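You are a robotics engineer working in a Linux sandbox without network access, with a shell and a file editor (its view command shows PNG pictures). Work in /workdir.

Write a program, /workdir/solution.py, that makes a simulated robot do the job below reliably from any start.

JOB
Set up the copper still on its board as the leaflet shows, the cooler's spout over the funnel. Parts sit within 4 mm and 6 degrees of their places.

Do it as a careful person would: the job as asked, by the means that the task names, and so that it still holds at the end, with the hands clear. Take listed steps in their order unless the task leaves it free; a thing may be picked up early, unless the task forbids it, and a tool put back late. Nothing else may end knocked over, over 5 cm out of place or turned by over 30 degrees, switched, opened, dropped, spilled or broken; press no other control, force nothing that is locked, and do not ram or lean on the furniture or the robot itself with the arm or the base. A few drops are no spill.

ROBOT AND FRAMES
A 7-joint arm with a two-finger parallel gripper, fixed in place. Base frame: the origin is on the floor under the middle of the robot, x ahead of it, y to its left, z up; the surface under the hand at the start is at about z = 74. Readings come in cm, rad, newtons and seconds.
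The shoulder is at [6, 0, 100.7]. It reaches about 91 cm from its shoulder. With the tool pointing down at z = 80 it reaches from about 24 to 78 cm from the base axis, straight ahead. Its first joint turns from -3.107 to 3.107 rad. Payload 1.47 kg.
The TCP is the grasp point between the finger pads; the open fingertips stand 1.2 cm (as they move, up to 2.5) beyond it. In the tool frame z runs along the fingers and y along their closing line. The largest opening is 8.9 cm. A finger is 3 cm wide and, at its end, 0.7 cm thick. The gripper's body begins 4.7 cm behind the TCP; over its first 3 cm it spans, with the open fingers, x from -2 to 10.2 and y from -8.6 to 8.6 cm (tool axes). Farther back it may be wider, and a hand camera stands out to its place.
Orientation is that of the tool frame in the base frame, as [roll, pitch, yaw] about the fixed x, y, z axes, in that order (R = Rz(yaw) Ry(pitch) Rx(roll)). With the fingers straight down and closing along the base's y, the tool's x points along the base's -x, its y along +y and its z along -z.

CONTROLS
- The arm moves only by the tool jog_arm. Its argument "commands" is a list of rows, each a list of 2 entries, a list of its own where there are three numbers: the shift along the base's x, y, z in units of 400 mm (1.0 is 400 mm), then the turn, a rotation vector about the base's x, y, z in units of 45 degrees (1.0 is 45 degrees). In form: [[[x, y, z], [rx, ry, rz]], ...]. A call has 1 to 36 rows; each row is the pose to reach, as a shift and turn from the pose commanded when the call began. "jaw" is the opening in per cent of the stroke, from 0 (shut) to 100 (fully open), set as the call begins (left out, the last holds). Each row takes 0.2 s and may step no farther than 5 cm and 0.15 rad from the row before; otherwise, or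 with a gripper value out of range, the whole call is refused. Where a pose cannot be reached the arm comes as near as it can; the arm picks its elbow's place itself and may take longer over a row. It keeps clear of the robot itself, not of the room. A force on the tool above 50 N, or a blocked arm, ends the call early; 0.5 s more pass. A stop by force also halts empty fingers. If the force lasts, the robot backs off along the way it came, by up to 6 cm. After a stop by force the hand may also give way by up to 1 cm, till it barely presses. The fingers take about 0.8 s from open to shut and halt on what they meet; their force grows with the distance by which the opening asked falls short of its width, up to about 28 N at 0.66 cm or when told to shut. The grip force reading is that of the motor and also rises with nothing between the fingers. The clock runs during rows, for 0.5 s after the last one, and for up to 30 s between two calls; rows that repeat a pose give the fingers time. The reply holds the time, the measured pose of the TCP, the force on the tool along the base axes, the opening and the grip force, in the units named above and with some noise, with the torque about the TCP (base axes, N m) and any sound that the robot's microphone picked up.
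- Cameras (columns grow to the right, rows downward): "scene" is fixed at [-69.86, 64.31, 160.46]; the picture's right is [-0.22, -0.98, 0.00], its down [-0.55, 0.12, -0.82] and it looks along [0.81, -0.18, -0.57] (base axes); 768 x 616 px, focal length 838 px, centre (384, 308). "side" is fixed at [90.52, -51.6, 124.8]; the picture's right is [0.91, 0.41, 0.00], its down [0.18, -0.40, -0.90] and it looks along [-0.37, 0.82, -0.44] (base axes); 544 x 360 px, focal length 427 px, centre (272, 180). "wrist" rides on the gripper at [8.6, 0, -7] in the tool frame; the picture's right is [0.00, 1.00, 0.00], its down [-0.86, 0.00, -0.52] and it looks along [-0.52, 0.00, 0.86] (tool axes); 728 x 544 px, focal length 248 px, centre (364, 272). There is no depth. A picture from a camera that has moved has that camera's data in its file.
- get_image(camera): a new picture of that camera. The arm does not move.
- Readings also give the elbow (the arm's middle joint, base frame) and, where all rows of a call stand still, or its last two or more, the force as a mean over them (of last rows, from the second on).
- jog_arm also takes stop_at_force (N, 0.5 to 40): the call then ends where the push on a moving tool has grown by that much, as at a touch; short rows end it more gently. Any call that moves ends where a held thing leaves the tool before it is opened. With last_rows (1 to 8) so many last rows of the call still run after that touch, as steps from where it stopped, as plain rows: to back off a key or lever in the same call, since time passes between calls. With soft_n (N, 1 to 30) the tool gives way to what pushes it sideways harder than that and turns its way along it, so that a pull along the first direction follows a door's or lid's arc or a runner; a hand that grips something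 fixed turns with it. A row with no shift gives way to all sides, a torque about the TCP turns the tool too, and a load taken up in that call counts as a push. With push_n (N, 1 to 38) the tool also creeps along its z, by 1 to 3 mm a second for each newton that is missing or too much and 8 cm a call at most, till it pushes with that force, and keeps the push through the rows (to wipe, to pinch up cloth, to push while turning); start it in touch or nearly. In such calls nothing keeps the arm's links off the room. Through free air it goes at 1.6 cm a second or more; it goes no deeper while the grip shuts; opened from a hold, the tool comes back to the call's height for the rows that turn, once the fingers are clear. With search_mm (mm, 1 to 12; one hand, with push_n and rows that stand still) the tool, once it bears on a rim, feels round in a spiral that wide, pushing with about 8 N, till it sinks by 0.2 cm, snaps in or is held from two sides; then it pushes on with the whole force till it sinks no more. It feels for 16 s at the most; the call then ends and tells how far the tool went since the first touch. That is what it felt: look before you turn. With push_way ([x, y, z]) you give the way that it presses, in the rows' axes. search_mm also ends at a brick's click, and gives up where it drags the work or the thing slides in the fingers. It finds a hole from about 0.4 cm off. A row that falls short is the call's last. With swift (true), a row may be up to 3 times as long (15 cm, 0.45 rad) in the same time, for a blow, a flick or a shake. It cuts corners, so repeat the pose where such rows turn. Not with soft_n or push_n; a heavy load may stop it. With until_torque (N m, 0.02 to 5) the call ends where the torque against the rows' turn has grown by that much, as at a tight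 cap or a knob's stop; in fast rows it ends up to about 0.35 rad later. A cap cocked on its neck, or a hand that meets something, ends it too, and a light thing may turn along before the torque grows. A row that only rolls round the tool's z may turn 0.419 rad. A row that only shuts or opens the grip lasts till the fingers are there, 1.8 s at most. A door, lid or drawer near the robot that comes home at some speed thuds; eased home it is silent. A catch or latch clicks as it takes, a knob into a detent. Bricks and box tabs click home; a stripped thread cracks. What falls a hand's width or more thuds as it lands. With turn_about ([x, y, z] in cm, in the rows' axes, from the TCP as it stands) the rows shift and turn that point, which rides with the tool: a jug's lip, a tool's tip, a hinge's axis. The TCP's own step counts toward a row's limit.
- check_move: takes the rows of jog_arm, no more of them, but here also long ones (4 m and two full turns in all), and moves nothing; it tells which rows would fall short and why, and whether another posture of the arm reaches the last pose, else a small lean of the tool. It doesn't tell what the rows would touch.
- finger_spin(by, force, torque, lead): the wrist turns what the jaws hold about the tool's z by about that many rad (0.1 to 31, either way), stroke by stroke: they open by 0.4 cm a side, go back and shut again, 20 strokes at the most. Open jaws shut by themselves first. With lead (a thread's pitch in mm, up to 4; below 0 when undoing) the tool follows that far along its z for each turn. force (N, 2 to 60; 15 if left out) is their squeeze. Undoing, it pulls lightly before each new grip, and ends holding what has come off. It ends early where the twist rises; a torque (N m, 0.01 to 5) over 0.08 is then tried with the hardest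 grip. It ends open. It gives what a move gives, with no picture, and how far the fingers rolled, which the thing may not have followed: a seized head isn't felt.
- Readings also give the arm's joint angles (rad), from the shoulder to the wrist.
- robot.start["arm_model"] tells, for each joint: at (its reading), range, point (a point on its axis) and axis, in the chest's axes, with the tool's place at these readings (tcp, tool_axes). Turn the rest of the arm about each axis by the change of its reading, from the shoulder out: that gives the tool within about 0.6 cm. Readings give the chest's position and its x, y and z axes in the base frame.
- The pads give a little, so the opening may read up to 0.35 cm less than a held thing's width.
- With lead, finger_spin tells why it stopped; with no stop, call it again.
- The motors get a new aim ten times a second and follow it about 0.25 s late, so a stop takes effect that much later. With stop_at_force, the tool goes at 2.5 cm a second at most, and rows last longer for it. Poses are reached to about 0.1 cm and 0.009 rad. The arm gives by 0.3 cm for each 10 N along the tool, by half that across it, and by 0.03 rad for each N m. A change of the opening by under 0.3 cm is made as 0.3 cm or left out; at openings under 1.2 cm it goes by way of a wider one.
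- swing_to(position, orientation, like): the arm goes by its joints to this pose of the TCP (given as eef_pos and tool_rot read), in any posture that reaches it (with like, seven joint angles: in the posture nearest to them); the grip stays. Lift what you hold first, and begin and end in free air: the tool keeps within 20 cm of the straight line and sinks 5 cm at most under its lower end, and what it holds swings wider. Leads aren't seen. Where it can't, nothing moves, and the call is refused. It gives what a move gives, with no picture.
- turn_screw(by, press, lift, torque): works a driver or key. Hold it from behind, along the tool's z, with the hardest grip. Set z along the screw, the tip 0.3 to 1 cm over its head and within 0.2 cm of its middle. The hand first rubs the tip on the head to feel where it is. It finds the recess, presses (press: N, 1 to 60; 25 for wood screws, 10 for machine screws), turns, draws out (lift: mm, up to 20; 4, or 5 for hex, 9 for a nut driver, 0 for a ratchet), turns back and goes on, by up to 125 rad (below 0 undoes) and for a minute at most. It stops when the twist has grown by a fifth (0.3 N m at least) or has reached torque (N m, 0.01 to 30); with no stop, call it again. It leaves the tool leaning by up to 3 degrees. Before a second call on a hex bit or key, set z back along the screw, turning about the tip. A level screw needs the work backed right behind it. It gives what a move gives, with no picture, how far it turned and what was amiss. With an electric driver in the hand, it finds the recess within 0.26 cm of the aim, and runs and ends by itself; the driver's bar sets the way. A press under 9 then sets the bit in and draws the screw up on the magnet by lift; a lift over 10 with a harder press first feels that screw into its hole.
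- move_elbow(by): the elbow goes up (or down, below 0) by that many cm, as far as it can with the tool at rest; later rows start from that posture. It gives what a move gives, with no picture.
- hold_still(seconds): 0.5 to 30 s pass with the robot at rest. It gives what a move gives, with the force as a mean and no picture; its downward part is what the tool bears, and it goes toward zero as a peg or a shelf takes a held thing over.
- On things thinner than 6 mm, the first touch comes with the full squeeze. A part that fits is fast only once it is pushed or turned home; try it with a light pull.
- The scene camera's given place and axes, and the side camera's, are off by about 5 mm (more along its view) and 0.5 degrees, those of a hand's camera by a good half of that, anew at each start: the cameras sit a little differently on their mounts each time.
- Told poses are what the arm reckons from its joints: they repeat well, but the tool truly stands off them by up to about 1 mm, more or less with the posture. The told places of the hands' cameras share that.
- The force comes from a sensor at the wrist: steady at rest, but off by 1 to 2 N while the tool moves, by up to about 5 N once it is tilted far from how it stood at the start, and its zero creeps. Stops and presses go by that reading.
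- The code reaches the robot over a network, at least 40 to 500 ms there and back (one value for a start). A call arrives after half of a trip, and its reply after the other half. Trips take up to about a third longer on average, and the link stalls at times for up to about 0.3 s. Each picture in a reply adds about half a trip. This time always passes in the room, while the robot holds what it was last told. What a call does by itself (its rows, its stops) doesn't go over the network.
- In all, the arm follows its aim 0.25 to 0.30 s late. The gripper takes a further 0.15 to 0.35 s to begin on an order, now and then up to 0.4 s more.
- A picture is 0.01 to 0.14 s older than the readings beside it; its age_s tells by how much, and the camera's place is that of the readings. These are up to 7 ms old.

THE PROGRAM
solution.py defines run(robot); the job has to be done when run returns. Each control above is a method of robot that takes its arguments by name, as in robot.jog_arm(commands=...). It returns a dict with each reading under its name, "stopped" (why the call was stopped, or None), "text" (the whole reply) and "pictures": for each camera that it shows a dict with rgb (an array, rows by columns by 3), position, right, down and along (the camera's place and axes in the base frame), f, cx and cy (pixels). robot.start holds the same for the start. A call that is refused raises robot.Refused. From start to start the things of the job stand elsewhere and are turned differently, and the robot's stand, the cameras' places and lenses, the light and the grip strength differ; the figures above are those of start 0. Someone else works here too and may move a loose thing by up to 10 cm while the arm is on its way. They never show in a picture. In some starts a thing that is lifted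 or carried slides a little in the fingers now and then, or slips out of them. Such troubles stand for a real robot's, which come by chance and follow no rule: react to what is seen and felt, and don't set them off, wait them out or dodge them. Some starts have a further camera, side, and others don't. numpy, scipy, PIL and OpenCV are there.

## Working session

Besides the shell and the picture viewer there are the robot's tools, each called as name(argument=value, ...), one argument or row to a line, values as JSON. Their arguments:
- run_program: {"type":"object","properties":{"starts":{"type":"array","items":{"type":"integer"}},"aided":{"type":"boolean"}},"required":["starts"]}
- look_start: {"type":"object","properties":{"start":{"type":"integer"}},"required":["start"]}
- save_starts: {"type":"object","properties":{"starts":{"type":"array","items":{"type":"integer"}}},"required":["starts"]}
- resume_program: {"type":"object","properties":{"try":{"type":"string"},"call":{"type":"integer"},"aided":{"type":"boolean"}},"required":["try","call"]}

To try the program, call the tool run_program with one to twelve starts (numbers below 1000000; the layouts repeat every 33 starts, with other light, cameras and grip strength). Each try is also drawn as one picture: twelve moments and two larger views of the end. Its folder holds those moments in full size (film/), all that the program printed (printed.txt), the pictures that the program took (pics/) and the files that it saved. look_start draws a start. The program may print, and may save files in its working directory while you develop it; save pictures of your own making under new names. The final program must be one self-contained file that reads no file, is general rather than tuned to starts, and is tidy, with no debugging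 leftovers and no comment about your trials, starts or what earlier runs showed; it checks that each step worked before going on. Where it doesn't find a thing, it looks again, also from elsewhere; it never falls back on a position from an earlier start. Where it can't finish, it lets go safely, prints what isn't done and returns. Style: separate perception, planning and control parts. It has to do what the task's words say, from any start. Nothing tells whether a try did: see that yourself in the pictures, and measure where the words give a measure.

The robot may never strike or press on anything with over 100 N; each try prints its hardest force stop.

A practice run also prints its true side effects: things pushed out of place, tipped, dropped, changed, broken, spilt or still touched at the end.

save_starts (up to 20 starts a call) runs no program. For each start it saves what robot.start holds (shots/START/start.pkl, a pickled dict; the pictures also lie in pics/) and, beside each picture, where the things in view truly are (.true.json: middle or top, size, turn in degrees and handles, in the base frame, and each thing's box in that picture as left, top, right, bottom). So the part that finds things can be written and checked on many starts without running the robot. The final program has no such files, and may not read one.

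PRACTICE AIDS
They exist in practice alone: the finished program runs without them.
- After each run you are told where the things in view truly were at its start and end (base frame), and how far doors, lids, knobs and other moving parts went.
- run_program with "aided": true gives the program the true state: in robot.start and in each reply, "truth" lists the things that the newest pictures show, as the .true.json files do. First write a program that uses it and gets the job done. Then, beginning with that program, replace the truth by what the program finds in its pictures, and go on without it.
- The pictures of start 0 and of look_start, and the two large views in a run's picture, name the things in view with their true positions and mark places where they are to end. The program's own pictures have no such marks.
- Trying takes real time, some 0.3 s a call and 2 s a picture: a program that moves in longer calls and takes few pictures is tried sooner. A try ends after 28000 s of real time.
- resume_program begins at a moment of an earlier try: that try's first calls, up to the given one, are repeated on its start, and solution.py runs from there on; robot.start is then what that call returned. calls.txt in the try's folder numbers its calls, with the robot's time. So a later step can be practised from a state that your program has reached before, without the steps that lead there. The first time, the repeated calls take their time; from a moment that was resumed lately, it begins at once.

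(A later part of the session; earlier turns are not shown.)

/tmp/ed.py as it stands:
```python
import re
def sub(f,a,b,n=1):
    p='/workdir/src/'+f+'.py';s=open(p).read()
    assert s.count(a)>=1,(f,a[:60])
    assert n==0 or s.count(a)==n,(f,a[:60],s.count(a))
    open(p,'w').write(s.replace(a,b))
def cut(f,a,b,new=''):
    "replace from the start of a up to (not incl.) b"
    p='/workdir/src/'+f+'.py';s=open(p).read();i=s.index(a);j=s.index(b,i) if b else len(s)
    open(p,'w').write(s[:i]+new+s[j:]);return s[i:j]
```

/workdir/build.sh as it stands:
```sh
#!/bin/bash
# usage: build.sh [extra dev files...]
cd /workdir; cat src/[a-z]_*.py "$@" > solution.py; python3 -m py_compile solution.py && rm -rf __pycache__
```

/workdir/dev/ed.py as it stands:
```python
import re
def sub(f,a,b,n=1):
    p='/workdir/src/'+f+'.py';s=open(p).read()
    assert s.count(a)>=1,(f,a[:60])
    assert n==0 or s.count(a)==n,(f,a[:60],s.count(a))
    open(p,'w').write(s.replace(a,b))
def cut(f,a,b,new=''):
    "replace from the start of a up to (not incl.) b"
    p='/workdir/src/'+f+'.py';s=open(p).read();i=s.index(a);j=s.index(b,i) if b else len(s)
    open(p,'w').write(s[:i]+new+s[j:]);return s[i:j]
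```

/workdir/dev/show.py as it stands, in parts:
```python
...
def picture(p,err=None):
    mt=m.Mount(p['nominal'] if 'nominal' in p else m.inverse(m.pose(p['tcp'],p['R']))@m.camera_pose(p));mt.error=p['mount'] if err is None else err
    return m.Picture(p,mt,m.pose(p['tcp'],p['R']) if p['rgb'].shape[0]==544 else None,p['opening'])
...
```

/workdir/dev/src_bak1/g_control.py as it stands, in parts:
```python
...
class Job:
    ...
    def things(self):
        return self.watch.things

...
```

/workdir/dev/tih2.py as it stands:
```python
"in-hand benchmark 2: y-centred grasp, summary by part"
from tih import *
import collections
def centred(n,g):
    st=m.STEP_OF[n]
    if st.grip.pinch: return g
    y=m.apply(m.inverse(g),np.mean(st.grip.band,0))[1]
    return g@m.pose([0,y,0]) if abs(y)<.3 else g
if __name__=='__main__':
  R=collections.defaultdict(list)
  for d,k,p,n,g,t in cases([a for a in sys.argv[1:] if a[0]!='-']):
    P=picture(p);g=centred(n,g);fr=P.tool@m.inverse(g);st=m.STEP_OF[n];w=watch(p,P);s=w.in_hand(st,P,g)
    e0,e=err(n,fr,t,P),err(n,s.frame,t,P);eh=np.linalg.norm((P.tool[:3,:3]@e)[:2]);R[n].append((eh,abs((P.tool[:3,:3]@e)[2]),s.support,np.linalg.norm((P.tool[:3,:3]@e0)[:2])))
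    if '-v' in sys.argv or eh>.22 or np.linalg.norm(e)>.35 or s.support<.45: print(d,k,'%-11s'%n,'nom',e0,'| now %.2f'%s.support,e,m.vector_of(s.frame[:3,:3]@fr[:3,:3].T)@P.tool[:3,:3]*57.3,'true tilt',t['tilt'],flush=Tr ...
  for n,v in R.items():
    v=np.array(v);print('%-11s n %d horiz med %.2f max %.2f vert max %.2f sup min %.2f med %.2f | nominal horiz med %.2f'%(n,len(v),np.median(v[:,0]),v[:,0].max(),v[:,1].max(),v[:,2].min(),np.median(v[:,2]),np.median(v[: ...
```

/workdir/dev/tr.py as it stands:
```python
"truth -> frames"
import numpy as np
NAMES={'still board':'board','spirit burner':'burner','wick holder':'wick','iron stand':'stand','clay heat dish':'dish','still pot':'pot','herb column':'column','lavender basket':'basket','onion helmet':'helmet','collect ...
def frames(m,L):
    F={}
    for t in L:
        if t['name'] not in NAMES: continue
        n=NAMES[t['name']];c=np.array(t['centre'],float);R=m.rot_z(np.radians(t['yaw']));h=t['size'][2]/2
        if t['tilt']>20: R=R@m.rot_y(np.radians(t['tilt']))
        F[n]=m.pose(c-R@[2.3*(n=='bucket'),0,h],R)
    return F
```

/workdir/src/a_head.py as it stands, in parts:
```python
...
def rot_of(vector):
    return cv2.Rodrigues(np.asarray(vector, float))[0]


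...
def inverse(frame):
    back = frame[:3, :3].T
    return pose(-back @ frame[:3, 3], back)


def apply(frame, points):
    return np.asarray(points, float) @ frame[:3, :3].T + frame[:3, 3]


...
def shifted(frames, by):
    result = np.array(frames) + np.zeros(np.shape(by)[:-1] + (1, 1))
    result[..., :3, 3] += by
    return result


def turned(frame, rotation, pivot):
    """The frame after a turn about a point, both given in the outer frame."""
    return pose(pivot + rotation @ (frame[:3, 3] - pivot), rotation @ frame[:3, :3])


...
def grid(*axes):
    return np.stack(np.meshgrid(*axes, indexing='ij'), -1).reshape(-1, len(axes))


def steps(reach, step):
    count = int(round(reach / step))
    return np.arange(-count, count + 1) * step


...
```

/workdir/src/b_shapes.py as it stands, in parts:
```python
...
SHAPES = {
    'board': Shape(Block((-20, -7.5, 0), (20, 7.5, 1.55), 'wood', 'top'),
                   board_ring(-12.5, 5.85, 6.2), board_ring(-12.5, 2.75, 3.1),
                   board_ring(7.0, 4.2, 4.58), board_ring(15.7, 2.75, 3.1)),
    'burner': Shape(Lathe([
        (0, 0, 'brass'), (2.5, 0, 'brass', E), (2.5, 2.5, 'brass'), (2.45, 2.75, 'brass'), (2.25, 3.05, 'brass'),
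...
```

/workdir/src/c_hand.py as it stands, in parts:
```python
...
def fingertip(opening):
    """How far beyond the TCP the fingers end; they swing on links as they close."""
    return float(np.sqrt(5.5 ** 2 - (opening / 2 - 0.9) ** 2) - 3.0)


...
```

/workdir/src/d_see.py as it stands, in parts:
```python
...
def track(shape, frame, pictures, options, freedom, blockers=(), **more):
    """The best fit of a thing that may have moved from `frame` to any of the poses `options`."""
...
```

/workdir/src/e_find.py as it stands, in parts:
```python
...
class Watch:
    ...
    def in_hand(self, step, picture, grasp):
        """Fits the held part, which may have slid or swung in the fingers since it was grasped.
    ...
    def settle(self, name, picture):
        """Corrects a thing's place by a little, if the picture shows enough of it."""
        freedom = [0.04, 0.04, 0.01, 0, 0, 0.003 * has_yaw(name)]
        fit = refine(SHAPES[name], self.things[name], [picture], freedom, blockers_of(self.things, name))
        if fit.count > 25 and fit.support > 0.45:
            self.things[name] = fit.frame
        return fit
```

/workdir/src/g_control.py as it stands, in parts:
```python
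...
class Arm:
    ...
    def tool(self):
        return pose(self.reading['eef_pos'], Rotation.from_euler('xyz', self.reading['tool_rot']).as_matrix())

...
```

```bash
cd /workdir/dev; cat > /tmp/e3.py <<'EOF'
import sys;sys.path.insert(0,'/workdir/dev')
from ed import sub,cut
cut('e_find','''    def in_hand(self, step, picture, grasp):''','''    def settle(self''','''    def in_hand(self, step, picture, grasp):
        """Fits the held part, which may have slid or swung in the fingers since it was grasped.

        One picture hardly tells these apart, so each counts only where it fits clearly better,
        and the more so the farther it takes the part aside: a part slides by its weight.
        """
        self.things[step.part] = frame = picture.tool @ inverse(grasp)
        shape, axes = SHAPES[step.part], picture.tool[:3, :3]
        loose = step.grip.pinch or step.part == 'pipe'
        pivot = apply(grasp, [0, 0, fingertip(step.grip.width) - 1.2])
        firm = np.array([0.25, 0.1, 0.05, 0.05 if loose else 0.008, 0.008, 0.04 if loose else 0.008])
        sags, swings = grid(steps(0.04 * loose, 0.02), [0], [0]), grid(steps(0.36 * loose, 0.12), steps(0.36, 0.12), [0])
        offsets, slides = grid(steps(0.6, 0.2), steps(0.2, 0.1), [0]), grid(steps(0.8, 0.2), [0], np.arange(-0.6, 2.1, 0.2))
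        rated = []
        for turns, shifts, extra, margin in ((sags, offsets, 0, 0), (sags, slides, [0, 0, 0.3, 0, 0, 0], 0.08),
                                             (swings, slides, [0, 0, 0.3, 0.03 * loose, 0.06, 0], 0.18)):
            options = np.vstack([shifted(turned(frame, rot_of(axes @ turn), apply(frame, pivot)), shifts @ axes.T) for turn in turns])
            fit = track(shape, frame, [picture], options, firm + extra, axes=axes, pivot=pivot)
            aside = np.linalg.norm((apply(fit.frame, pivot) - apply(frame, pivot))[:2])
            rated.append((fit.support - margin - 0.4 * min(aside, 0.5), fit))
        return max(rated, key=lambda each: each[0])[1]

''')
EOF
python3 /tmp/e3.py; time OMP_NUM_THREADS=1 python3 tih2.py 016_ 017_ 018_ 019_ 020_ 021_
```

```text
018_start122 9 burner      nom [-0.09 -0.01  0.11] | now 0.76 [-0.24 -0.02  0.06] [-0.08 -0.07  0.  ] true tilt 0
018_start122 16 wick        nom [ 0.01  0.   -0.06] | now 0.42 [-0.06 -0.02 -0.05] [-0.04 -0.1   0.  ] true tilt 1
018_start122 66 pipe        nom [-0.47 -0.07  0.08] | now 0.85 [-0.12 -0.07 -0.58] [-0.19  0.13 -0.05] true tilt 0
018_start122 67 pipe        nom [-0.49  0.03  0.07] | now 0.90 [-0.11  0.03 -0.57] [-0.21  0.09 -0.07] true tilt 0
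018_start122 68 pipe        nom [-0.48 -0.09  0.07] | now 0.89 [-0.12 -0.07 -0.59] [-0.43  0.09 -0.08] true tilt 0
018_start122 69 pipe        nom [-0.46  0.02  0.08] | now 0.87 [-0.08  0.01 -0.63] [-0.07  0.01  0.  ] true tilt 0
018_start122 70 pipe        nom [-0.52  0.01  0.05] | now 0.84 [-0.23 -0.    0.03] [ 0.11  0.26 -0.17] true tilt 1
018_start122 77 pipe        nom [-0.13  0.01  0.73] | now 0.85 [-0.2  -0.05  0.17] [1.45 0.01 0.46] true tilt 3
018_start122 78 pipe        nom [-0.2   0.03  0.66] | now 0.74 [-0.08 -0.03  0.66] [1.04 0.06 0.28] true tilt 3
018_start122 79 pipe        nom [-0.24 -0.01  0.7 ] | now 0.70 [-0.22 -0.03  0.68] [0.61 0.07 0.14] true tilt 3
021_start150 65 pipe        nom [ 0.19 -0.2  -0.17] | now 0.78 [ 0.17 -0.16 -0.1 ] [ 2.65 -0.08  0.29] true tilt 2
021_start150 72 pipe        nom [ 0.4   0.06 -0.01] | now 0.80 [ 0.26  0.16 -0.15] [2.49 0.02 0.3 ] true tilt 1
021_start150 81 thermometer nom [-0.14 -0.15 -0.1 ] | now 0.77 [-0.   -0.08 -0.36] [ 0.05 -0.2  -0.  ] true tilt 0
021_start157 12 wick        nom [ 0.04  0.02 -0.04] | now 0.43 [ 0.01  0.05 -0.03] [ 0.   -0.07  0.  ] true tilt 0
021_start164 15 wick        nom [0.17 0.2  0.02] | now 0.65 [0.14 0.22 0.04] [ 0.12  0.01 -0.03] true tilt 0
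021_start164 32 column      nom [ 0.05 -0.24  0.04] | now 0.89 [ 0.06 -0.22 -0.01] [0.22 0.   0.08] true tilt 0
021_start164 50 bucket      nom [-0.04  0.29 -0.16] | now 0.81 [-0.03  0.26 -0.02] [0.97 0.27 1.21] true tilt 1
021_start164 57 pipe        nom [ 0.07 -0.15 -0.18] | now 0.70 [ 0.01 -0.21 -0.19] [ 0.49 -0.11  1.37] true tilt 1
burner      n 17 horiz med 0.15 max 0.24 vert max 0.12 sup min 0.66 med 0.79 | nominal horiz med 0.08
wick        n 23 horiz med 0.09 max 0.26 vert max 0.26 sup min 0.42 med 0.62 | nominal horiz med 0.06
stand       n 13 horiz med 0.06 max 0.13 vert max 0.11 sup min 0.77 med 0.83 | nominal horiz med 0.10
dish        n 20 horiz med 0.08 max 0.21 vert max 0.15 sup min 0.65 med 0.86 | nominal horiz med 0.12
pot         n 12 horiz med 0.08 max 0.18 vert max 0.14 sup min 0.81 med 0.91 | nominal horiz med 0.12
column      n 12 horiz med 0.09 max 0.23 vert max 0.16 sup min 0.88 med 0.92 | nominal horiz med 0.09
basket      n 10 horiz med 0.09 max 0.16 vert max 0.30 sup min 0.63 med 0.78 | nominal horiz med 0.13
helmet      n 11 horiz med 0.06 max 0.20 vert max 0.12 sup min 0.62 med 0.83 | nominal horiz med 0.11
flask       n 11 horiz med 0.07 max 0.21 vert max 0.17 sup min 0.49 med 0.68 | nominal horiz med 0.06
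funnel      n 9 horiz med 0.10 max 0.14 vert max 0.27 sup min 0.76 med 0.87 | nominal horiz med 0.10
pedestal    n 10 horiz med 0.10 max 0.21 vert max 0.08 sup min 0.71 med 0.86 | nominal horiz med 0.11
bucket      n 8 horiz med 0.12 max 0.26 vert max 0.08 sup min 0.81 med 0.91 | nominal horiz med 0.19
coil        n 8 horiz med 0.09 max 0.15 vert max 0.20 sup min 0.65 med 0.80 | nominal horiz med 0.10
pipe        n 22 horiz med 0.18 max 0.34 vert max 0.64 sup min 0.70 med 0.80 | nominal horiz med 0.33
thermometer n 11 horiz med 0.08 max 0.17 vert max 0.36 sup min 0.70 med 0.77 | nominal horiz med 0.16
real	2m17.118s
user	2m7.331s
sys	0m8.941s
```

```bash
cd /workdir/dev; cat > /tmp/e4.py <<'EOF'
import sys;sys.path.insert(0,'/workdir/dev')
from ed import sub,cut
sub('e_find','''            aside = np.linalg.norm((apply(fit.frame, pivot) - apply(frame, pivot))[:2])
            rated.append((fit.support - margin - 0.4 * min(aside, 0.5), fit))
''','''            x, y, rise = apply(fit.frame, pivot) - apply(frame, pivot)
            rated.append((fit.support - margin - 0.4 * min(np.hypot(x, y) + max(rise, 0), 0.8), fit))
''')
sub('e_find','the more so the farther it takes the part aside: a part','the more so the farther it takes the part aside or up: a part')
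EOF
python3 /tmp/e4.py; (OMP_NUM_THREADS=1 python3 tih2.py 018_ 021_ > /tmp/o1.txt &  OMP_NUM_THREADS=1 python3 tih2.py 014_ 015_ > /tmp/o2.txt; wait); cat /tmp/o1.txt | head -40;  grep -v "^[a-z]* *n " /tmp/o2.txt
```

```text
018_start122 9 burner      nom [-0.09 -0.01  0.11] | now 0.76 [-0.24 -0.02  0.06] [-0.08 -0.07  0.  ] true tilt 0
018_start122 16 wick        nom [ 0.01  0.   -0.06] | now 0.42 [-0.06 -0.02 -0.05] [-0.04 -0.1   0.  ] true tilt 1
018_start122 68 pipe        nom [-0.48 -0.09  0.07] | now 0.89 [-0.12 -0.07 -0.59] [-0.43  0.09 -0.08] true tilt 0
018_start122 70 pipe        nom [-0.52  0.01  0.05] | now 0.84 [-0.23 -0.    0.03] [ 0.11  0.26 -0.17] true tilt 1
018_start122 77 pipe        nom [-0.13  0.01  0.73] | now 0.74 [-0.02 -0.05  0.74] [1.09 0.06 0.27] true tilt 3
018_start122 78 pipe        nom [-0.2   0.03  0.66] | now 0.74 [-0.08 -0.03  0.66] [1.04 0.06 0.28] true tilt 3
018_start122 79 pipe        nom [-0.24 -0.01  0.7 ] | now 0.70 [-0.22 -0.03  0.68] [0.61 0.07 0.14] true tilt 3
021_start150 65 pipe        nom [ 0.19 -0.2  -0.17] | now 0.78 [ 0.17 -0.16 -0.1 ] [ 2.65 -0.08  0.29] true tilt 2
021_start150 72 pipe        nom [ 0.4   0.06 -0.01] | now 0.80 [ 0.26  0.16 -0.15] [2.49 0.02 0.3 ] true tilt 1
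021_start157 12 wick        nom [ 0.04  0.02 -0.04] | now 0.43 [ 0.01  0.05 -0.03] [ 0.   -0.07  0.  ] true tilt 0
021_start164 15 wick        nom [0.17 0.2  0.02] | now 0.65 [0.14 0.22 0.04] [ 0.12  0.01 -0.03] true tilt 0
021_start164 32 column      nom [ 0.05 -0.24  0.04] | now 0.89 [ 0.06 -0.22 -0.01] [0.22 0.   0.08] true tilt 0
021_start164 50 bucket      nom [-0.04  0.29 -0.16] | now 0.81 [-0.03  0.26 -0.02] [0.97 0.27 1.21] true tilt 1
021_start164 57 pipe        nom [ 0.07 -0.15 -0.18] | now 0.70 [ 0.01 -0.21 -0.19] [ 0.49 -0.11  1.37] true tilt 1
burner      n 9 horiz med 0.12 max 0.24 vert max 0.12 sup min 0.66 med 0.77 | nominal horiz med 0.07
wick        n 9 horiz med 0.07 max 0.26 vert max 0.18 sup min 0.42 med 0.60 | nominal horiz med 0.06
stand       n 6 horiz med 0.06 max 0.13 vert max 0.08 sup min 0.78 med 0.85 | nominal horiz med 0.08
dish        n 12 horiz med 0.08 max 0.21 vert max 0.15 sup min 0.79 med 0.86 | nominal horiz med 0.12
pot         n 8 horiz med 0.09 max 0.18 vert max 0.14 sup min 0.81 med 0.91 | nominal horiz med 0.11
column      n 6 horiz med 0.09 max 0.23 vert max 0.16 sup min 0.89 med 0.93 | nominal horiz med 0.07
basket      n 6 horiz med 0.05 max 0.16 vert max 0.30 sup min 0.63 med 0.78 | nominal horiz med 0.09
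helmet      n 6 horiz med 0.06 max 0.20 vert max 0.12 sup min 0.76 med 0.83 | nominal horiz med 0.12
flask       n 8 horiz med 0.07 max 0.21 vert max 0.17 sup min 0.49 med 0.64 | nominal horiz med 0.08
funnel      n 6 horiz med 0.09 max 0.14 vert max 0.17 sup min 0.76 med 0.85 | nominal horiz med 0.10
pedestal    n 7 horiz med 0.14 max 0.21 vert max 0.08 sup min 0.79 med 0.84 | nominal horiz med 0.11
bucket      n 6 horiz med 0.10 max 0.26 vert max 0.08 sup min 0.81 med 0.89 | nominal horiz med 0.14
coil        n 6 horiz med 0.09 max 0.15 vert max 0.20 sup min 0.65 med 0.77 | nominal horiz med 0.10
pipe        n 21 horiz med 0.18 max 0.34 vert max 0.72 sup min 0.69 med 0.77 | nominal horiz med 0.34
thermometer n 10 horiz med 0.14 max 0.22 vert max 0.31 sup min 0.55 med 0.65 | nominal horiz med 0.17
s/014_start0 16 stand       nom [-0.69 -2.26 -1.68] | now 0.17 [-0.76 -2.27 -1.67] [-0.07 -0.07 -0.08] true tilt 29
s/014_start0 17 stand       nom [-0.65 -2.21 -1.61] | now 0.17 [-0.6  -2.18 -1.64] [ 0.65  0.13 -0.13] true tilt 29
s/014_start3 36 flask       nom [ 0.44 -0.16 -0.62] | now 0.74 [ 0.45 -0.18 -0.63] [-0.   -0.02 -0.01] true tilt 16
s/014_start3 37 flask       nom [ 0.61 -0.15 -0.67] | now 0.74 [ 0.5  -0.15 -0.67] [-0.04  0.15 -0.02] true tilt 14
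s/014_start3 38 flask       nom [ 0.5  -0.17 -0.44] | now 0.69 [-0.32 -0.14  0.73] [-0.2  -0.23 -0.1 ] true tilt 11
s/014_start3 46 flask       nom [ 0.43 -0.04 -0.77] | now 0.82 [ 0.44 -0.02 -0.78] [-0.08 -0.06 -0.04] true tilt 9
s/014_start3 47 flask       nom [ 0.6  -0.04 -0.83] | now 0.73 [ 0.47 -0.04 -0.79] [-0.04 -0.51 -0.02] true tilt 8
s/014_start3 48 flask       nom [ 0.54 -0.11 -0.91] | now 0.82 [ 0.49 -0.11 -0.89] [-0.05 -0.46 -0.02] true tilt 9
s/014_start3 49 flask       nom [ 0.56 -0.04 -0.92] | now 0.81 [ 0.56 -0.04 -0.92] [-0.03 -0.01 -0.02] true tilt 10
s/014_start3 50 flask       nom [ 0.56 -0.05 -0.97] | now 0.79 [ 0.53 -0.03 -0.96] [-0.01 -0.22  0.  ] true tilt 9
s/014_start3 51 flask       nom [ 0.61 -0.09 -0.93] | now 0.71 [ 0.58 -0.08 -0.91] [-0.01 -0.23 -0.  ] true tilt 9
s/014_start3 77 bucket      nom [2.12 1.33 0.11] | now 0.90 [2.12 1.22 0.19] [ 0.89  0.21 -0.08] true tilt 1
```

```bash
cd /workdir; cd dev; (OMP_NUM_THREADS=1 python3 tplan.py $(seq 0 2 32) > /tmp/o1.txt 2>&1 &  OMP_NUM_THREADS=1 python3 tplan.py $(seq 1 2 31) > /tmp/o2.txt 2>&1; wait); sort -n /tmp/o1.txt /tmp/o2.txt | cut -c1-200; cd ..; ./build.sh dev/hooks.py
```

```text
0 21 (4) stan:30 dish:27 bask:10 helm:10 pede:10 buck:5 pipe:10 ther:10
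1 22 (3) wick:10 stan:3 dish:27 bask:10 pede:30 buck:5 pipe:18
2 21 (4) stan:10 dish:27 bask:10 flas:10 funn:10 pede:38 buck:5 coil:10 pipe:31 ther:10
3 25 (7) stan:3 dish:27 bask:10 helm:10 flas:10 funn:10 pede:52 buck:5 coil:20 pipe:42 ther:10
4 32 (5) burn:20 wick:10 stan:10 dish:27 pot:20 colu:20 bask:38 helm:38 funn:10 pede:38 buck:5 coil:20 pipe:47 ther:30
5 23 (5) stan:3 dish:27 bask:10 pede:10 buck:5
6 22 (2) stan:3 dish:27 bask:10 pede:10 buck:5 pipe:15
7 20 (2) stan:3 dish:27 bask:20 pede:30 buck:5 pipe:18
8 23 (7) stan:3 dish:27 bask:10 buck:5
9 22 (4) stan:3 dish:27 colu:10 bask:10 helm:10 flas:10 funn:10 pede:45 buck:5 coil:10 pipe:25 ther:20
10 21 (2) stan:3 dish:27 bask:20 pede:30 buck:5 pipe:18
11 22 (3) stan:10 dish:27 bask:10 flas:10 funn:10 pede:38 buck:5 coil:10 pipe:31 ther:10
12 26 (4) wick:10 stan:20 dish:27 pot:10 colu:10 bask:10 helm:10 flas:10 funn:10 pede:45 buck:5 coil:20 pipe:31 ther:20
13 21 (2) stan:3 dish:27 bask:20 pede:20 buck:5 pipe:15
14 20 (2) stan:3 dish:27 bask:20 pede:20 buck:5 coil:10 pipe:18 ther:10
15 20 (1) stan:3 dish:27 bask:10 buck:5 pipe:15
16 20 (2) stan:3 dish:27 bask:10 helm:10 flas:10 pede:30 buck:5 pipe:15 ther:10
17 30 (3) stan:3 dish:27 bask:20 funn:-10 pede:10 buck:5 coil:30 pipe:10
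18 27 (7) stan:3 dish:27 bask:10 pede:20 buck:5 coil:20 pipe:46
19 21 (3) stan:3 dish:27 bask:10 pede:30 buck:5 pipe:15
20 25 (2) stan:3 dish:27 bask:10 pede:30 buck:5 coil:10 pipe:15 ther:10
21 18 (2) stan:3 dish:27 pede:10 buck:5
22 27 (6) burn:10 stan:20 dish:27 bask:10 helm:10 pede:20 buck:5 coil:10 pipe:18 ther:10
23 20 (2) stan:3 dish:27 bask:10 flas:10 funn:-10 buck:5 pipe:-10
24 21 (2) stan:3 dish:27 bask:20 pede:10 buck:5 coil:10
25 32 (9) stan:3 dish:27 bask:20 pede:30 buck:5 pipe:18
26 31 (3) stan:3 dish:27 bask:20 pede:45 buck:5 pipe:31
27 22 (3) stan:3 dish:27 bask:20 pede:10 buck:5 pipe:10
28 24 (3) stan:3 dish:27 bask:10 flas:30 buck:5 pipe:15
29 25 (3) stan:3 dish:27 bask:10 pede:38 buck:5 pipe:18
30 28 (6) stan:3 dish:27 pot:10 colu:10 bask:10 helm:20 pede:30 buck:5 coil:45 pipe:30 ther:20
31 20 (2) stan:3 dish:27 bask:10 pede:30 buck:5 pipe:18 ther:10
32 31 pede-ASIDE:52 (8) burn:10 wick:-10 stan:3 dish:27 pot:20 colu:20 bask:20 helm:38 buck:5 pipe:61 ther:30
```

```bash
cd /workdir; ./build.sh dev/hooks.py; wc -l solution.py; grep -n "def straighten\|def put_down\|def plan_straightening\|rated.append" solution.py; ls runs | tail -3
```

```text
2540 solution.py
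1482:            rated.append((fit.support - margin - 0.4 * min(np.hypot(x, y) + max(rise, 0), 0.8), fit))
1619:def plan_straightening(things, tool, joints, opening, load=None):
2094:    def straighten(self, things=None, load=None):
2363:    def put_down(self):
021_start164
021_start169
022_start169
```

run_program(
  starts=[191,168,195,177,189,202],
  aided=true,
)

```text
start 191: the program ran to its end; ended at 189 s after 114 calls; force stops 0; side effects: none; picture: runs/023_start191/film.png
truly, at the start (base frame, cm): still board middle [58.4, -28.0, 75.1], turned -93.0 degrees; spirit burner middle [44.4, 1.4, 76.1], turned 3.0 degrees; wick holder middle [29.8, -18.2, 75.8], turned 27.0 degrees; iron stand middle [61.4, 6.4, 77.9], turned 37.0 degrees; clay heat dish middle [38.9, 20.4, 75.0], turned -175.0 degrees; still pot middle [37.1, -8.9, 78.2], turned -90.0 degrees; herb column middle [44.1, -24.3, 76.9], turned -173.0 degrees; lavender basket middle [44.9, -36.2, 77.0], turned -95.0 degrees; onion helmet middle [42.8, -45.3, 77.7], turned 80.0 degrees; collecting flask middle [30.5, -44.9, 76.8], turned -9.0 degrees; enamel funnel middle [34.6, -37.9, 75.9], turned -5.0 degrees; cooler pedestal middle [66.0, -62.6, 78.6], turned 0.0 degrees; cooler bucket middle [48.7, -59.5, 78.3], turned -97.0 degrees; cooling coil middle [34.3, -57.1, 79.8], turned 126.0 degrees; swan neck pipe middle [47.2, -71.0, 80.1], turned 180.0 degrees; dial thermometer middle [36.9, -25.3, 75.7], turned -145.0 degrees
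truly, at the end (base frame, cm): still board middle [58.4, -28.0, 75.1], turned -93.0 degrees; spirit burner middle [44.4, 1.4, 76.1], turned 3.0 degrees; wick holder middle [29.8, -18.2, 75.8], turned 27.0 degrees; iron stand middle [61.4, 6.4, 77.9], turned 37.0 degrees; clay heat dish middle [38.9, 20.4, 75.0], turned -175.0 degrees; still pot middle [37.1, -8.9, 78.2], turned -90.0 degrees; herb column middle [44.1, -24.3, 76.9], turned -173.0 degrees; lavender basket middle [44.9, -36.2, 77.0], turned -95.0 degrees; onion helmet middle [42.8, -45.3, 77.7], turned 80.0 degrees; collecting flask middle [30.5, -44.9, 76.8], turned -9.0 degrees; enamel funnel middle [34.6, -37.9, 75.9], turned -5.0 degrees; cooler pedestal middle [66.0, -62.6, 78.6], turned 0.0 degrees; cooler bucket middle [48.7, -59.5, 78.3], turned -97.0 degrees; cooling coil middle [34.3, -57.1, 79.8], turned 126.0 degrees; swan neck pipe middle [47.2, -71.0, 80.1], turned 180.0 degrees; dial thermometer middle [36.9, -25.3, 75.7], turned -145.0 degrees
Setback: the robot refused a move (it found no way there; nothing moved). [call 17 pic 6]
Setback: the robot refused a move (it found no way there; nothing moved). [call 31 pic 11]
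Setback: the robot refused a move (it found no way there; nothing moved). [call 46 pic 17]
Setback: the robot refused a move (it found no way there; nothing moved). [call 61 pic 23]
Setback: the robot refused a move (it found no way there; nothing moved). [call 75 pic 28]
Setback: the robot refused a move (it found no way there; nothing moved). [call 90 pic 34]
Setback: the robot refused a move (it found no way there; nothing moved). [call 104 pic 39]
Setback: the arm did not get through (stopped in row 4: the arm was blocked (arm near the robot's body); the commanded pose is now the measured one). [call 105 pic 39]
Setback: the arm did not get through (stopped in row 1: the arm was blocked (arm near the robot's body); the commanded pose is now the measured one). [call 106 pic 39]
Setback: the arm did not get through (stopped in row 1: the arm was blocked (arm near the robot's body); the commanded pose is now the measured one). [call 107 pic 39]
Setback: the arm did not get through (stopped in row 1: the arm was blocked (arm near the robot's body); the commanded pose is now the measured one). [call 108 pic 39]
Setback: the arm did not get through (stopped in row 1: the arm was blocked (arm near the robot's body); the commanded pose is now the measured one). [call 109 pic 39]
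Setback: the arm did not get through (stopped in row 1: the arm was blocked (arm near the robot's body); the commanded pose is now the measured one). [call 110 pic 39]
Setback: the arm did not get through (stopped in row 1: the arm was blocked (arm near the robot's body); the commanded pose is now the measured one). [call 111 pic 39]
Setback: the arm did not get through (stopped in row 1: the arm was blocked (arm near the robot's body); the commanded pose is now the measured one). [call 112 pic 39]
Setback: the arm did not get through (stopped in row 1: the arm was blocked (arm near the robot's body); the commanded pose is now the measured one). [call 113 pic 39]
Stopped: too much went wrong. [call 114 pic 39]
Not done: burner, wick, stand, dish, pot, column, basket, helmet, flask, funnel, pedestal, bucket, coil, pipe, thermometer. [call 114 pic 39]
real 269s [call 114 pic 39]

start 168: the program ran to its end; ended at 468 s after 165 calls; force stops 0; side effects: none; picture: runs/023_start168/film.png
truly, at the start (base frame, cm): still board middle [67.6, 27.6, 75.1], turned -42.0 degrees; spirit burner middle [48.3, 26.9, 76.1], turned -46.0 degrees; wick holder middle [66.5, -7.8, 75.7], turned 79.0 degrees; iron stand middle [46.2, 51.7, 77.9], turned 136.0 degrees; clay heat dish middle [26.8, 46.8, 75.0], turned 105.0 degrees; still pot middle [34.9, 30.6, 78.2], turned -45.0 degrees; herb column middle [53.8, 18.2, 76.9], turned -31.0 degrees; lavender basket middle [59.2, 12.0, 77.0], turned -46.0 degrees; onion helmet middle [65.9, 5.9, 77.7], turned 157.0 degrees; collecting flask middle [56.2, 1.9, 76.8], turned 40.0 degrees; enamel funnel middle [44.9, 10.2, 75.9], turned -17.0 degrees; cooler pedestal middle [93.0, 10.5, 78.6], turned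 135.0 degrees; cooler bucket middle [82.1, -0.3, 78.3], turned -26.0 degrees; cooling coil middle [76.4, -12.7, 79.8], turned 53.0 degrees; swan neck pipe middle [90.7, -9.7, 80.1], turned -135.0 degrees; dial thermometer middle [40.4, 41.7, 75.7], turned -105.0 degrees
truly, at the end (base frame, cm): still board middle [67.6, 27.6, 75.1], turned -42.0 degrees; spirit burner middle [58.4, 36.0, 77.7], turned -42.0 degrees; wick holder middle [58.4, 36.1, 80.1], turned 111.0 degrees; iron stand middle [58.3, 36.0, 79.5], turned 48.0 degrees; clay heat dish middle [58.3, 36.0, 83.8], turned -11.0 degrees; still pot middle [58.2, 36.1, 88.0], turned -56.0 degrees; herb column middle [58.2, 36.1, 93.9], turned -12.0 degrees; lavender basket middle [58.3, 36.0, 95.6], turned -28.0 degrees; onion helmet middle [56.1, 22.9, 77.1], turned -142.0 degrees; collecting flask middle [56.2, 1.9, 76.8], turned 40.0 degrees; enamel funnel middle [44.9, 10.2, 75.9], turned -17.0 degrees; cooler pedestal middle [93.0, 10.5, 78.6], turned 135.0 degrees; cooler bucket middle [82.1, -0.3, 78.3], turned -26.0 degrees; cooling coil middle [76.4, -12.7, 79.8], turned 53.0 degrees; swan neck pipe middle [90.7, -9.7, 80.1], turned -135.0 degrees; dial thermometer middle [40.4, 41.7, 75.7], turned -105.0 degrees
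Setback: the arm did not get through (stopped in row 12: the held thing left the tool; the commanded pose is now the measured one). [call 106 pic 31]
Setback: the helmet cannot be reached. [call 124 pic 37]
Setback: the helmet cannot be reached. [call 138 pic 43]
Setback: the helmet cannot be reached. [call 152 pic 49]
Stopped: the helmet cannot be put in its place. [call 165 pic 55]
Not done: helmet, flask, funnel, pedestal, bucket, coil, pipe, thermometer. [call 165 pic 55]
real 709s [call 165 pic 55]

start 195: the program ran to its end; ended at 613 s after 221 calls; force stops 0; side effects: none; picture: runs/023_start195/film.png
truly, at the start (base frame, cm): still board middle [61.9, 29.9, 75.1], turned 140.0 degrees; spirit burner middle [40.4, 28.2, 76.1], turned -125.0 degrees; wick holder middle [37.3, 34.7, 75.7], turned 141.0 degrees; iron stand middle [40.6, 53.6, 77.9], turned -149.0 degrees; clay heat dish middle [13.6, 44.8, 75.0], turned -129.0 degrees; still pot middle [26.1, 31.5, 78.2], turned -46.0 degrees; herb column middle [46.7, 20.5, 76.9], turned 88.0 degrees; lavender basket middle [46.1, 4.9, 77.0], turned -9.0 degrees; onion helmet middle [57.5, 13.4, 77.7], turned -44.0 degrees; collecting flask middle [61.0, 2.3, 76.8], turned -44.0 degrees; enamel funnel middle [52.6, -2.3, 75.9], turned 60.0 degrees; cooler pedestal middle [87.6, 6.9, 78.6], turned 0.0 degrees; cooler bucket middle [74.7, -1.7, 78.3], turned -44.0 degrees; cooling coil middle [92.3, -16.9, 79.8], turned -68.0 degrees; swan neck pipe middle [83.6, -9.7, 80.1], turned -135.0 degrees; dial thermometer middle [37.2, 21.9, 75.7], turned 53.0 degrees
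truly, at the end (base frame, cm): still board middle [61.9, 29.9, 75.1], turned 140.0 degrees; spirit burner middle [71.5, 21.9, 77.7], turned -150.0 degrees; wick holder middle [71.5, 22.0, 80.1], turned 115.0 degrees; iron stand middle [71.5, 21.8, 79.5], turned 139.0 degrees; clay heat dish middle [71.5, 21.7, 83.8], turned 56.0 degrees; still pot middle [71.6, 21.9, 88.0], turned -86.0 degrees; herb column middle [71.5, 21.8, 93.9], turned 76.0 degrees; lavender basket middle [71.4, 21.8, 95.6], turned 11.0 degrees; onion helmet middle [71.5, 21.8, 99.3], turned -36.0 degrees; collecting flask middle [49.9, 39.9, 78.4], turned 6.0 degrees; enamel funnel middle [49.9, 39.9, 81.6], turned 111.0 degrees; cooler pedestal middle [56.6, 34.4, 80.2], turned 35.0 degrees; cooler bucket middle [54.9, 35.8, 88.5], turned 140.0 degrees; cooling coil middle [56.7, 34.2, 91.1], turned -15.0 degrees; swan neck pipe middle [64.1, 28.0, 101.4], turned 140.0 degrees; dial thermometer middle [71.6, 21.7, 106.5], turned -47.0 degrees
The still is set up. [call 221 pic 62]
real 941s [call 221 pic 62]

start 177: the program ran to its end; ended at 1169 s after 404 calls; force stops 0; side effects: none; picture: runs/023_start177/film.png
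truly, at the start (base frame, cm): still board middle [64.0, 37.1, 75.1], turned -45.0 degrees; spirit burner middle [42.7, 39.7, 76.1], turned -45.0 degrees; wick holder middle [44.5, 30.5, 75.1], turned 135.0 degrees; iron stand middle [49.6, 68.3, 77.9], turned -136.0 degrees; clay heat dish middle [20.8, 56.9, 75.0], turned 51.0 degrees; still pot middle [27.8, 40.5, 78.2], turned -139.0 degrees; herb column middle [47.9, 34.3, 76.9], turned 46.0 degrees; lavender basket middle [55.3, 26.6, 77.0], turned -70.0 degrees; onion helmet middle [64.4, 16.5, 77.7], turned -42.0 degrees; collecting flask middle [56.8, 9.7, 76.8], turned -120.0 degrees; enamel funnel middle [48.1, 14.6, 75.9], turned 43.0 degrees; cooler pedestal middle [89.6, 21.0, 78.6], turned 55.0 degrees; cooler bucket middle [78.0, 8.7, 78.3], turned -30.0 degrees; cooling coil middle [69.0, -0.7, 79.8], turned 58.0 degrees; swan neck pipe middle [87.2, 0.9, 80.1], turned -135.0 degrees; dial thermometer middle [46.5, 56.1, 75.7], turned -42.0 degrees
truly, at the end (base frame, cm): still board middle [64.0, 37.1, 75.1], turned -45.0 degrees; spirit burner middle [55.1, 46.0, 77.7], turned 154.0 degrees; wick holder middle [55.1, 46.1, 80.1], turned -135.0 degrees; iron stand middle [55.2, 46.0, 79.5], turned -135.0 degrees; clay heat dish middle [55.1, 46.1, 83.8], turned -25.0 degrees; still pot middle [55.2, 46.0, 88.0], turned -154.0 degrees; herb column middle [55.2, 45.9, 93.9], turned 91.0 degrees; lavender basket middle [55.3, 45.9, 95.6], turned -55.0 degrees; onion helmet middle [55.2, 45.9, 99.3], turned -8.0 degrees; collecting flask middle [75.1, 26.0, 78.4], turned -120.0 degrees; enamel funnel middle [75.2, 26.1, 81.6], turned -32.0 degrees; cooler pedestal middle [68.9, 32.2, 80.2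], turned 67.0 degrees; cooler bucket middle [70.5, 30.6, 88.5], turned -45.0 degrees; cooling coil middle [68.9, 32.3, 91.1], turned 88.0 degrees; swan neck pipe middle [94.8, -7.9, 75.1], turned -155.0 degrees; dial thermometer middle [46.5, 56.1, 75.7], turned -42.0 degrees
Setback: the arm did not get through (stopped in row 21: the held thing left the tool; the commanded pose is now the measured one). [call 34 pic 12]
aside burner [call 48 pic 18]
jam burner 0.50 [call 62 pic 22]
misfit burner 3.17 [call 65 pic 23]
Setback: the robot refused a move (row 1 steps farther than a row can; nothing moved). [call 68 pic 23]
aside burner [call 76 pic 25]
aside burner [call 78 pic 26]
Setback: the burner did not stay where it was put. [call 97 pic 32]
aside wick [call 132 pic 41]
misfit wick 3.03 [call 153 pic 47]
aside wick [call 156 pic 47]
Setback: the arm did not get through (stopped in row 5: the held thing left the tool; the commanded pose is now the measured one). [call 331 pic 94]
Setback: the pipe cannot be reached. [call 350 pic 100]
Setback: the pipe cannot be reached. [call 369 pic 106]
Setback: the pipe cannot be reached. [call 388 pic 112]
Stopped: the pipe cannot be put in its place. [call 404 pic 118]
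Not done: pipe, thermometer. [call 404 pic 118]
real 2008s [call 404 pic 118]

start 189: the program ran to its end; ended at 162 s after 107 calls; force stops 0; side effects: none; picture: runs/023_start189/film.png
truly, at the start (base frame, cm): still board middle [57.3, -14.2, 75.1], turned -92.0 degrees; spirit burner middle [41.8, 1.8, 76.1], turned -67.0 degrees; wick holder middle [32.3, -0.3, 75.7], turned -73.0 degrees; iron stand middle [71.1, 16.6, 77.9], turned -142.0 degrees; clay heat dish middle [51.6, 31.5, 75.0], turned -177.0 degrees; still pot middle [35.8, 14.6, 78.2], turned -71.0 degrees; herb column middle [43.5, -11.3, 76.9], turned 53.0 degrees; lavender basket middle [31.7, -40.6, 77.0], turned -65.0 degrees; onion helmet middle [31.6, -29.9, 77.7], turned 104.0 degrees; collecting flask middle [42.9, -24.5, 76.8], turned -15.0 degrees; enamel funnel middle [32.8, -19.7, 75.4], turned -138.0 degrees; cooler pedestal middle [62.3, -43.9, 78.6], turned -49.0 degrees; cooler bucket middle [45.4, -43.9, 78.3], turned -158.0 degrees; cooling coil middle [39.7, -64.5, 79.8], turned 70.0 degrees; swan neck pipe middle [47.2, -56.0, 80.1], turned 180.0 degrees; dial thermometer middle [50.0, 10.6, 75.7], turned 108.0 degrees
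truly, at the end (base frame, cm): still board middle [57.3, -14.2, 75.1], turned -92.0 degrees; spirit burner middle [41.8, 1.8, 76.1], turned -67.0 degrees; wick holder middle [32.3, -0.3, 75.7], turned -73.0 degrees; iron stand middle [71.1, 16.6, 77.9], turned -142.0 degrees; clay heat dish middle [51.6, 31.5, 75.0], turned -177.0 degrees; still pot middle [35.8, 14.6, 78.2], turned -71.0 degrees; herb column middle [43.5, -11.3, 76.9], turned 53.0 degrees; lavender basket middle [31.7, -40.6, 77.0], turned -65.0 degrees; onion helmet middle [31.6, -29.9, 77.7], turned 104.0 degrees; collecting flask middle [42.9, -24.5, 76.8], turned -15.0 degrees; enamel funnel middle [32.8, -19.7, 75.4], turned -138.0 degrees; cooler pedestal middle [62.3, -43.9, 78.6], turned -49.0 degrees; cooler bucket middle [45.4, -43.9, 78.3], turned -158.0 degrees; cooling coil middle [39.7, -64.5, 79.8], turned 70.0 degrees; swan neck pipe middle [47.2, -56.0, 80.1], turned 180.0 degrees; dial thermometer middle [50.0, 10.6, 75.7], turned 108.0 degrees
Setback: the robot refused a move (it found no way there; nothing moved). [call 13 pic 4]
Setback: the robot refused a move (it found no way there; nothing moved). [call 28 pic 10]
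Setback: the robot refused a move (it found no way there; nothing moved). [call 43 pic 16]
Setback: the robot refused a move (it found no way there; nothing moved). [call 54 pic 20]
Setback: the robot refused a move (it found no way there; nothing moved). [call 69 pic 26]
Setback: the robot refused a move (it found no way there; nothing moved). [call 80 pic 30]
Setback: the robot refused a move (it found no way there; nothing moved). [call 95 pic 36]
Setback: the robot refused a move (it found no way there; nothing moved). [call 106 pic 40]
Stopped: too much went wrong. [call 107 pic 40]
Not done: burner, wick, stand, dish, pot, column, basket, helmet, flask, funnel, pedestal, bucket, coil, pipe, thermometer. [call 107 pic 40]
real 243s [call 107 pic 40]

start 202: the program ran to its end; ended at 770 s after 284 calls; force stops 0; side effects: none; picture: runs/023_start202/film.png
truly, at the start (base frame, cm): still board middle [67.4, 38.1, 75.1], turned 134.0 degrees; spirit burner middle [55.5, 12.2, 76.1], turned 146.0 degrees; wick holder middle [56.9, 24.4, 75.7], turned -149.0 degrees; iron stand middle [43.6, 58.0, 77.9], turned -74.0 degrees; clay heat dish middle [25.7, 54.5, 75.0], turned -43.0 degrees; still pot middle [22.8, 36.0, 78.2], turned 52.0 degrees; herb column middle [42.1, 35.3, 76.9], turned 175.0 degrees; lavender basket middle [49.3, 3.7, 77.0], turned 150.0 degrees; onion helmet middle [62.6, 18.3, 77.7], turned 136.0 degrees; collecting flask middle [45.6, 26.0, 76.8], turned 78.0 degrees; enamel funnel middle [41.5, 13.8, 75.9], turned 31.0 degrees; cooler pedestal middle [90.0, 16.5, 78.6], turned 129.0 degrees; cooler bucket middle [71.3, 10.0, 78.3], turned -131.0 degrees; cooling coil middle [62.3, -0.4, 79.8], turned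 -19.0 degrees; swan neck pipe middle [83.6, -2.7, 80.1], turned -135.0 degrees; dial thermometer middle [36.1, 42.3, 75.7], turned -150.0 degrees
truly, at the end (base frame, cm): still board middle [67.4, 38.1, 75.1], turned 134.0 degrees; spirit burner middle [76.1, 29.1, 77.7], turned 163.0 degrees; wick holder middle [76.2, 29.0, 80.1], turned -108.0 degrees; iron stand middle [76.1, 29.1, 79.5], turned -47.0 degrees; clay heat dish middle [76.1, 29.1, 83.8], turned -151.0 degrees; still pot middle [76.0, 29.1, 88.0], turned 21.0 degrees; herb column middle [76.1, 29.2, 93.9], turned 158.0 degrees; lavender basket middle [76.1, 29.2, 95.6], turned 180.0 degrees; onion helmet middle [76.1, 29.1, 99.3], turned 168.0 degrees; collecting flask middle [56.5, 49.3, 78.4], turned 92.0 degrees; enamel funnel middle [56.5, 49.4, 81.6], turned 22.0 degrees; cooler pedestal middle [62.5, 43.1, 80.2], turned 158.0 degrees; cooler bucket middle [60.9, 44.8, 88.5], turned 134.0 degrees; cooling coil middle [62.6, 43.1, 91.1], turned 25.0 degrees; swan neck pipe middle [69.3, 36.1, 101.4], turned 134.0 degrees; dial thermometer middle [76.1, 29.0, 106.5], turned 164.0 degrees
Setback: the arm did not get through (stopped in row 4: the held thing left the tool; the commanded pose is now the measured one). [call 107 pic 31]
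aside bucket [call 128 pic 37]
aside helmet [call 149 pic 43]
misfit helmet 1.26 [call 168 pic 49]
The still is set up. [call 284 pic 81]
real 1160s [call 284 pic 81]
```

```bash
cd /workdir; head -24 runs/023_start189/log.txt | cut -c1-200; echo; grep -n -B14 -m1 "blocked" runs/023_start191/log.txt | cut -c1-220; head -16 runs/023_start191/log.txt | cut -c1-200
```

```text
  call 2 swing_to {} -> [ 48.91  21.55 107.01] F [-0.2 -0.1  0.2] open 8.88 0.1  q [ 0.45 -0.35  0.02  2.29  0.01  0.7  -0.  ]
 [pic 0 call 4 13s]
 [pic 1 call 6 17s]
 [pic 2 call 8 23s]
  call 9 swing_to {} -> [ 42.24 -43.91 103.98] F [ 0.  -0.2  0. ] open 8.88 0.2  q [-0.47 -0.06 -0.41  2.11 -0.04  0.54  0.03]
  call 10 swing_to {} -> [ 42.25 -43.89 104.05] F [ 0.  -0.4  0. ] open 8.88 0.0  q [-0.72 -0.05 -0.16  2.11 -0.02  0.54  0.01]
 [pic 3 call 12 31s]
!! Setback: the robot refused a move (it found no way there; nothing moved). [call 13 pic 4]
  call 15 swing_to {} -> [ 52.05 -13.34 107.04] F [-0.1 -0.1 -0.1] open 8.88 0.1  q [-0.28 -0.36 -0.    2.29 -0.    0.71  0.  ]
 [pic 4 call 17 44s]
 [pic 5 call 19 49s]
 [pic 6 call 21 54s]
 [pic 7 call 23 58s]
 [pic 8 call 25 62s]
 [pic 9 call 27 67s]
!! Setback: the robot refused a move (it found no way there; nothing moved). [call 28 pic 10]
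  call 30 swing_to {} -> [ 52.04 -13.41 107.  ] F [ 0.  -0.1  0. ] open 8.88 0.0  q [-0.27 -0.36 -0.01  2.29 -0.01  0.71  0.01]
 [pic 10 call 32 80s]
 [pic 11 call 34 85s]
 [pic 12 call 36 89s]
 [pic 13 call 38 93s]
 [pic 14 call 40 96s]
 [pic 15 call 42 101s]
!! Setback: the robot refused a move (it found no way there; nothing moved). [call 43 pic 16]

45- [pic 29 call 81 208s]
46- [pic 30 call 83 212s]
47- [pic 31 call 85 217s]
48- [pic 32 call 87 221s]
49- [pic 33 call 89 225s]
50-!! Setback: the robot refused a move (it found no way there; nothing moved). [call 90 pic 34]
51-  call 92 swing_to {} -> [ 48.68 -22.11 106.96] F [0.7 0.3 0.5] open 8.88 0.1  q [-0.46 -0.35 -0.01  2.29 -0.02  0.71  0.01]
52- [pic 34 call 94 237s]
53- [pic 35 call 96 241s]
54- [pic 36 call 98 245s]
55-  call 99 swing_to {} -> [ 32.9  -50.21 103.98] F [0.  0.3 0.6] open 8.88 0.1  q [-0.7  -0.06 -0.37  2.11 -0.04  0.53  0.03]
56- [pic 37 call 101 252s]
57- [pic 38 call 103 257s]
58-!! Setback: the robot refused a move (it found no way there; nothing moved). [call 104 pic 39]
59:  call 105 jog_arm {} -> [ 35.3  -15.14 104.46] F [0.4 0.4 0.7] open 8.88 0.1 stopped in row 4: the arm was blocked (arm near the robot's  q [-1.32 -1.07  0.57  2.59  0.71  1.21 -0.59]
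  call 2 swing_to {} -> [ 13.79 -47.34 107.06] F [ 0.   0.1 -0.1] open 8.88 0.1  q [-1.41 -0.35  0.    2.29  0.    0.71 -0.01]
 [pic 0 call 4 12s]
 [pic 1 call 6 17s]
  call 7 swing_to {} -> [ 56.57 -26.16 104.  ] F [0.2 0.4 0. ] open 8.88 0.1  q [-0.56 -0.05  0.08  2.1   0.01  0.55 -0.01]
 [pic 2 call 9 24s]
  call 10 swing_to {} -> [ 62.59   6.78 103.97] F [0.4 0.4 0.3] open 8.88 0.0  q [ 0.03 -0.05  0.09  2.11  0.    0.54  0.01]
 [pic 3 call 12 30s]
 [pic 4 call 14 34s]
 [pic 5 call 16 40s]
!! Setback: the robot refused a move (it found no way there; nothing moved). [call 17 pic 6]
  call 19 swing_to {} -> [ 48.67 -22.   106.95] F [-0.1  0.7  0.4] open 8.88 0.1  q [-0.47 -0.35 -0.01  2.29 -0.01  0.71  0.01]
 [pic 6 call 21 53s]
 [pic 7 call 23 58s]
 [pic 8 call 25 64s]
  call 26 swing_to {} -> [ 32.96 -50.23 104.04] F [0.2 0.5 0. ] open 8.88 0.1  q [-0.71 -0.06 -0.37  2.11 -0.03  0.54  0.02]
 [pic 9 call 28 73s]
```

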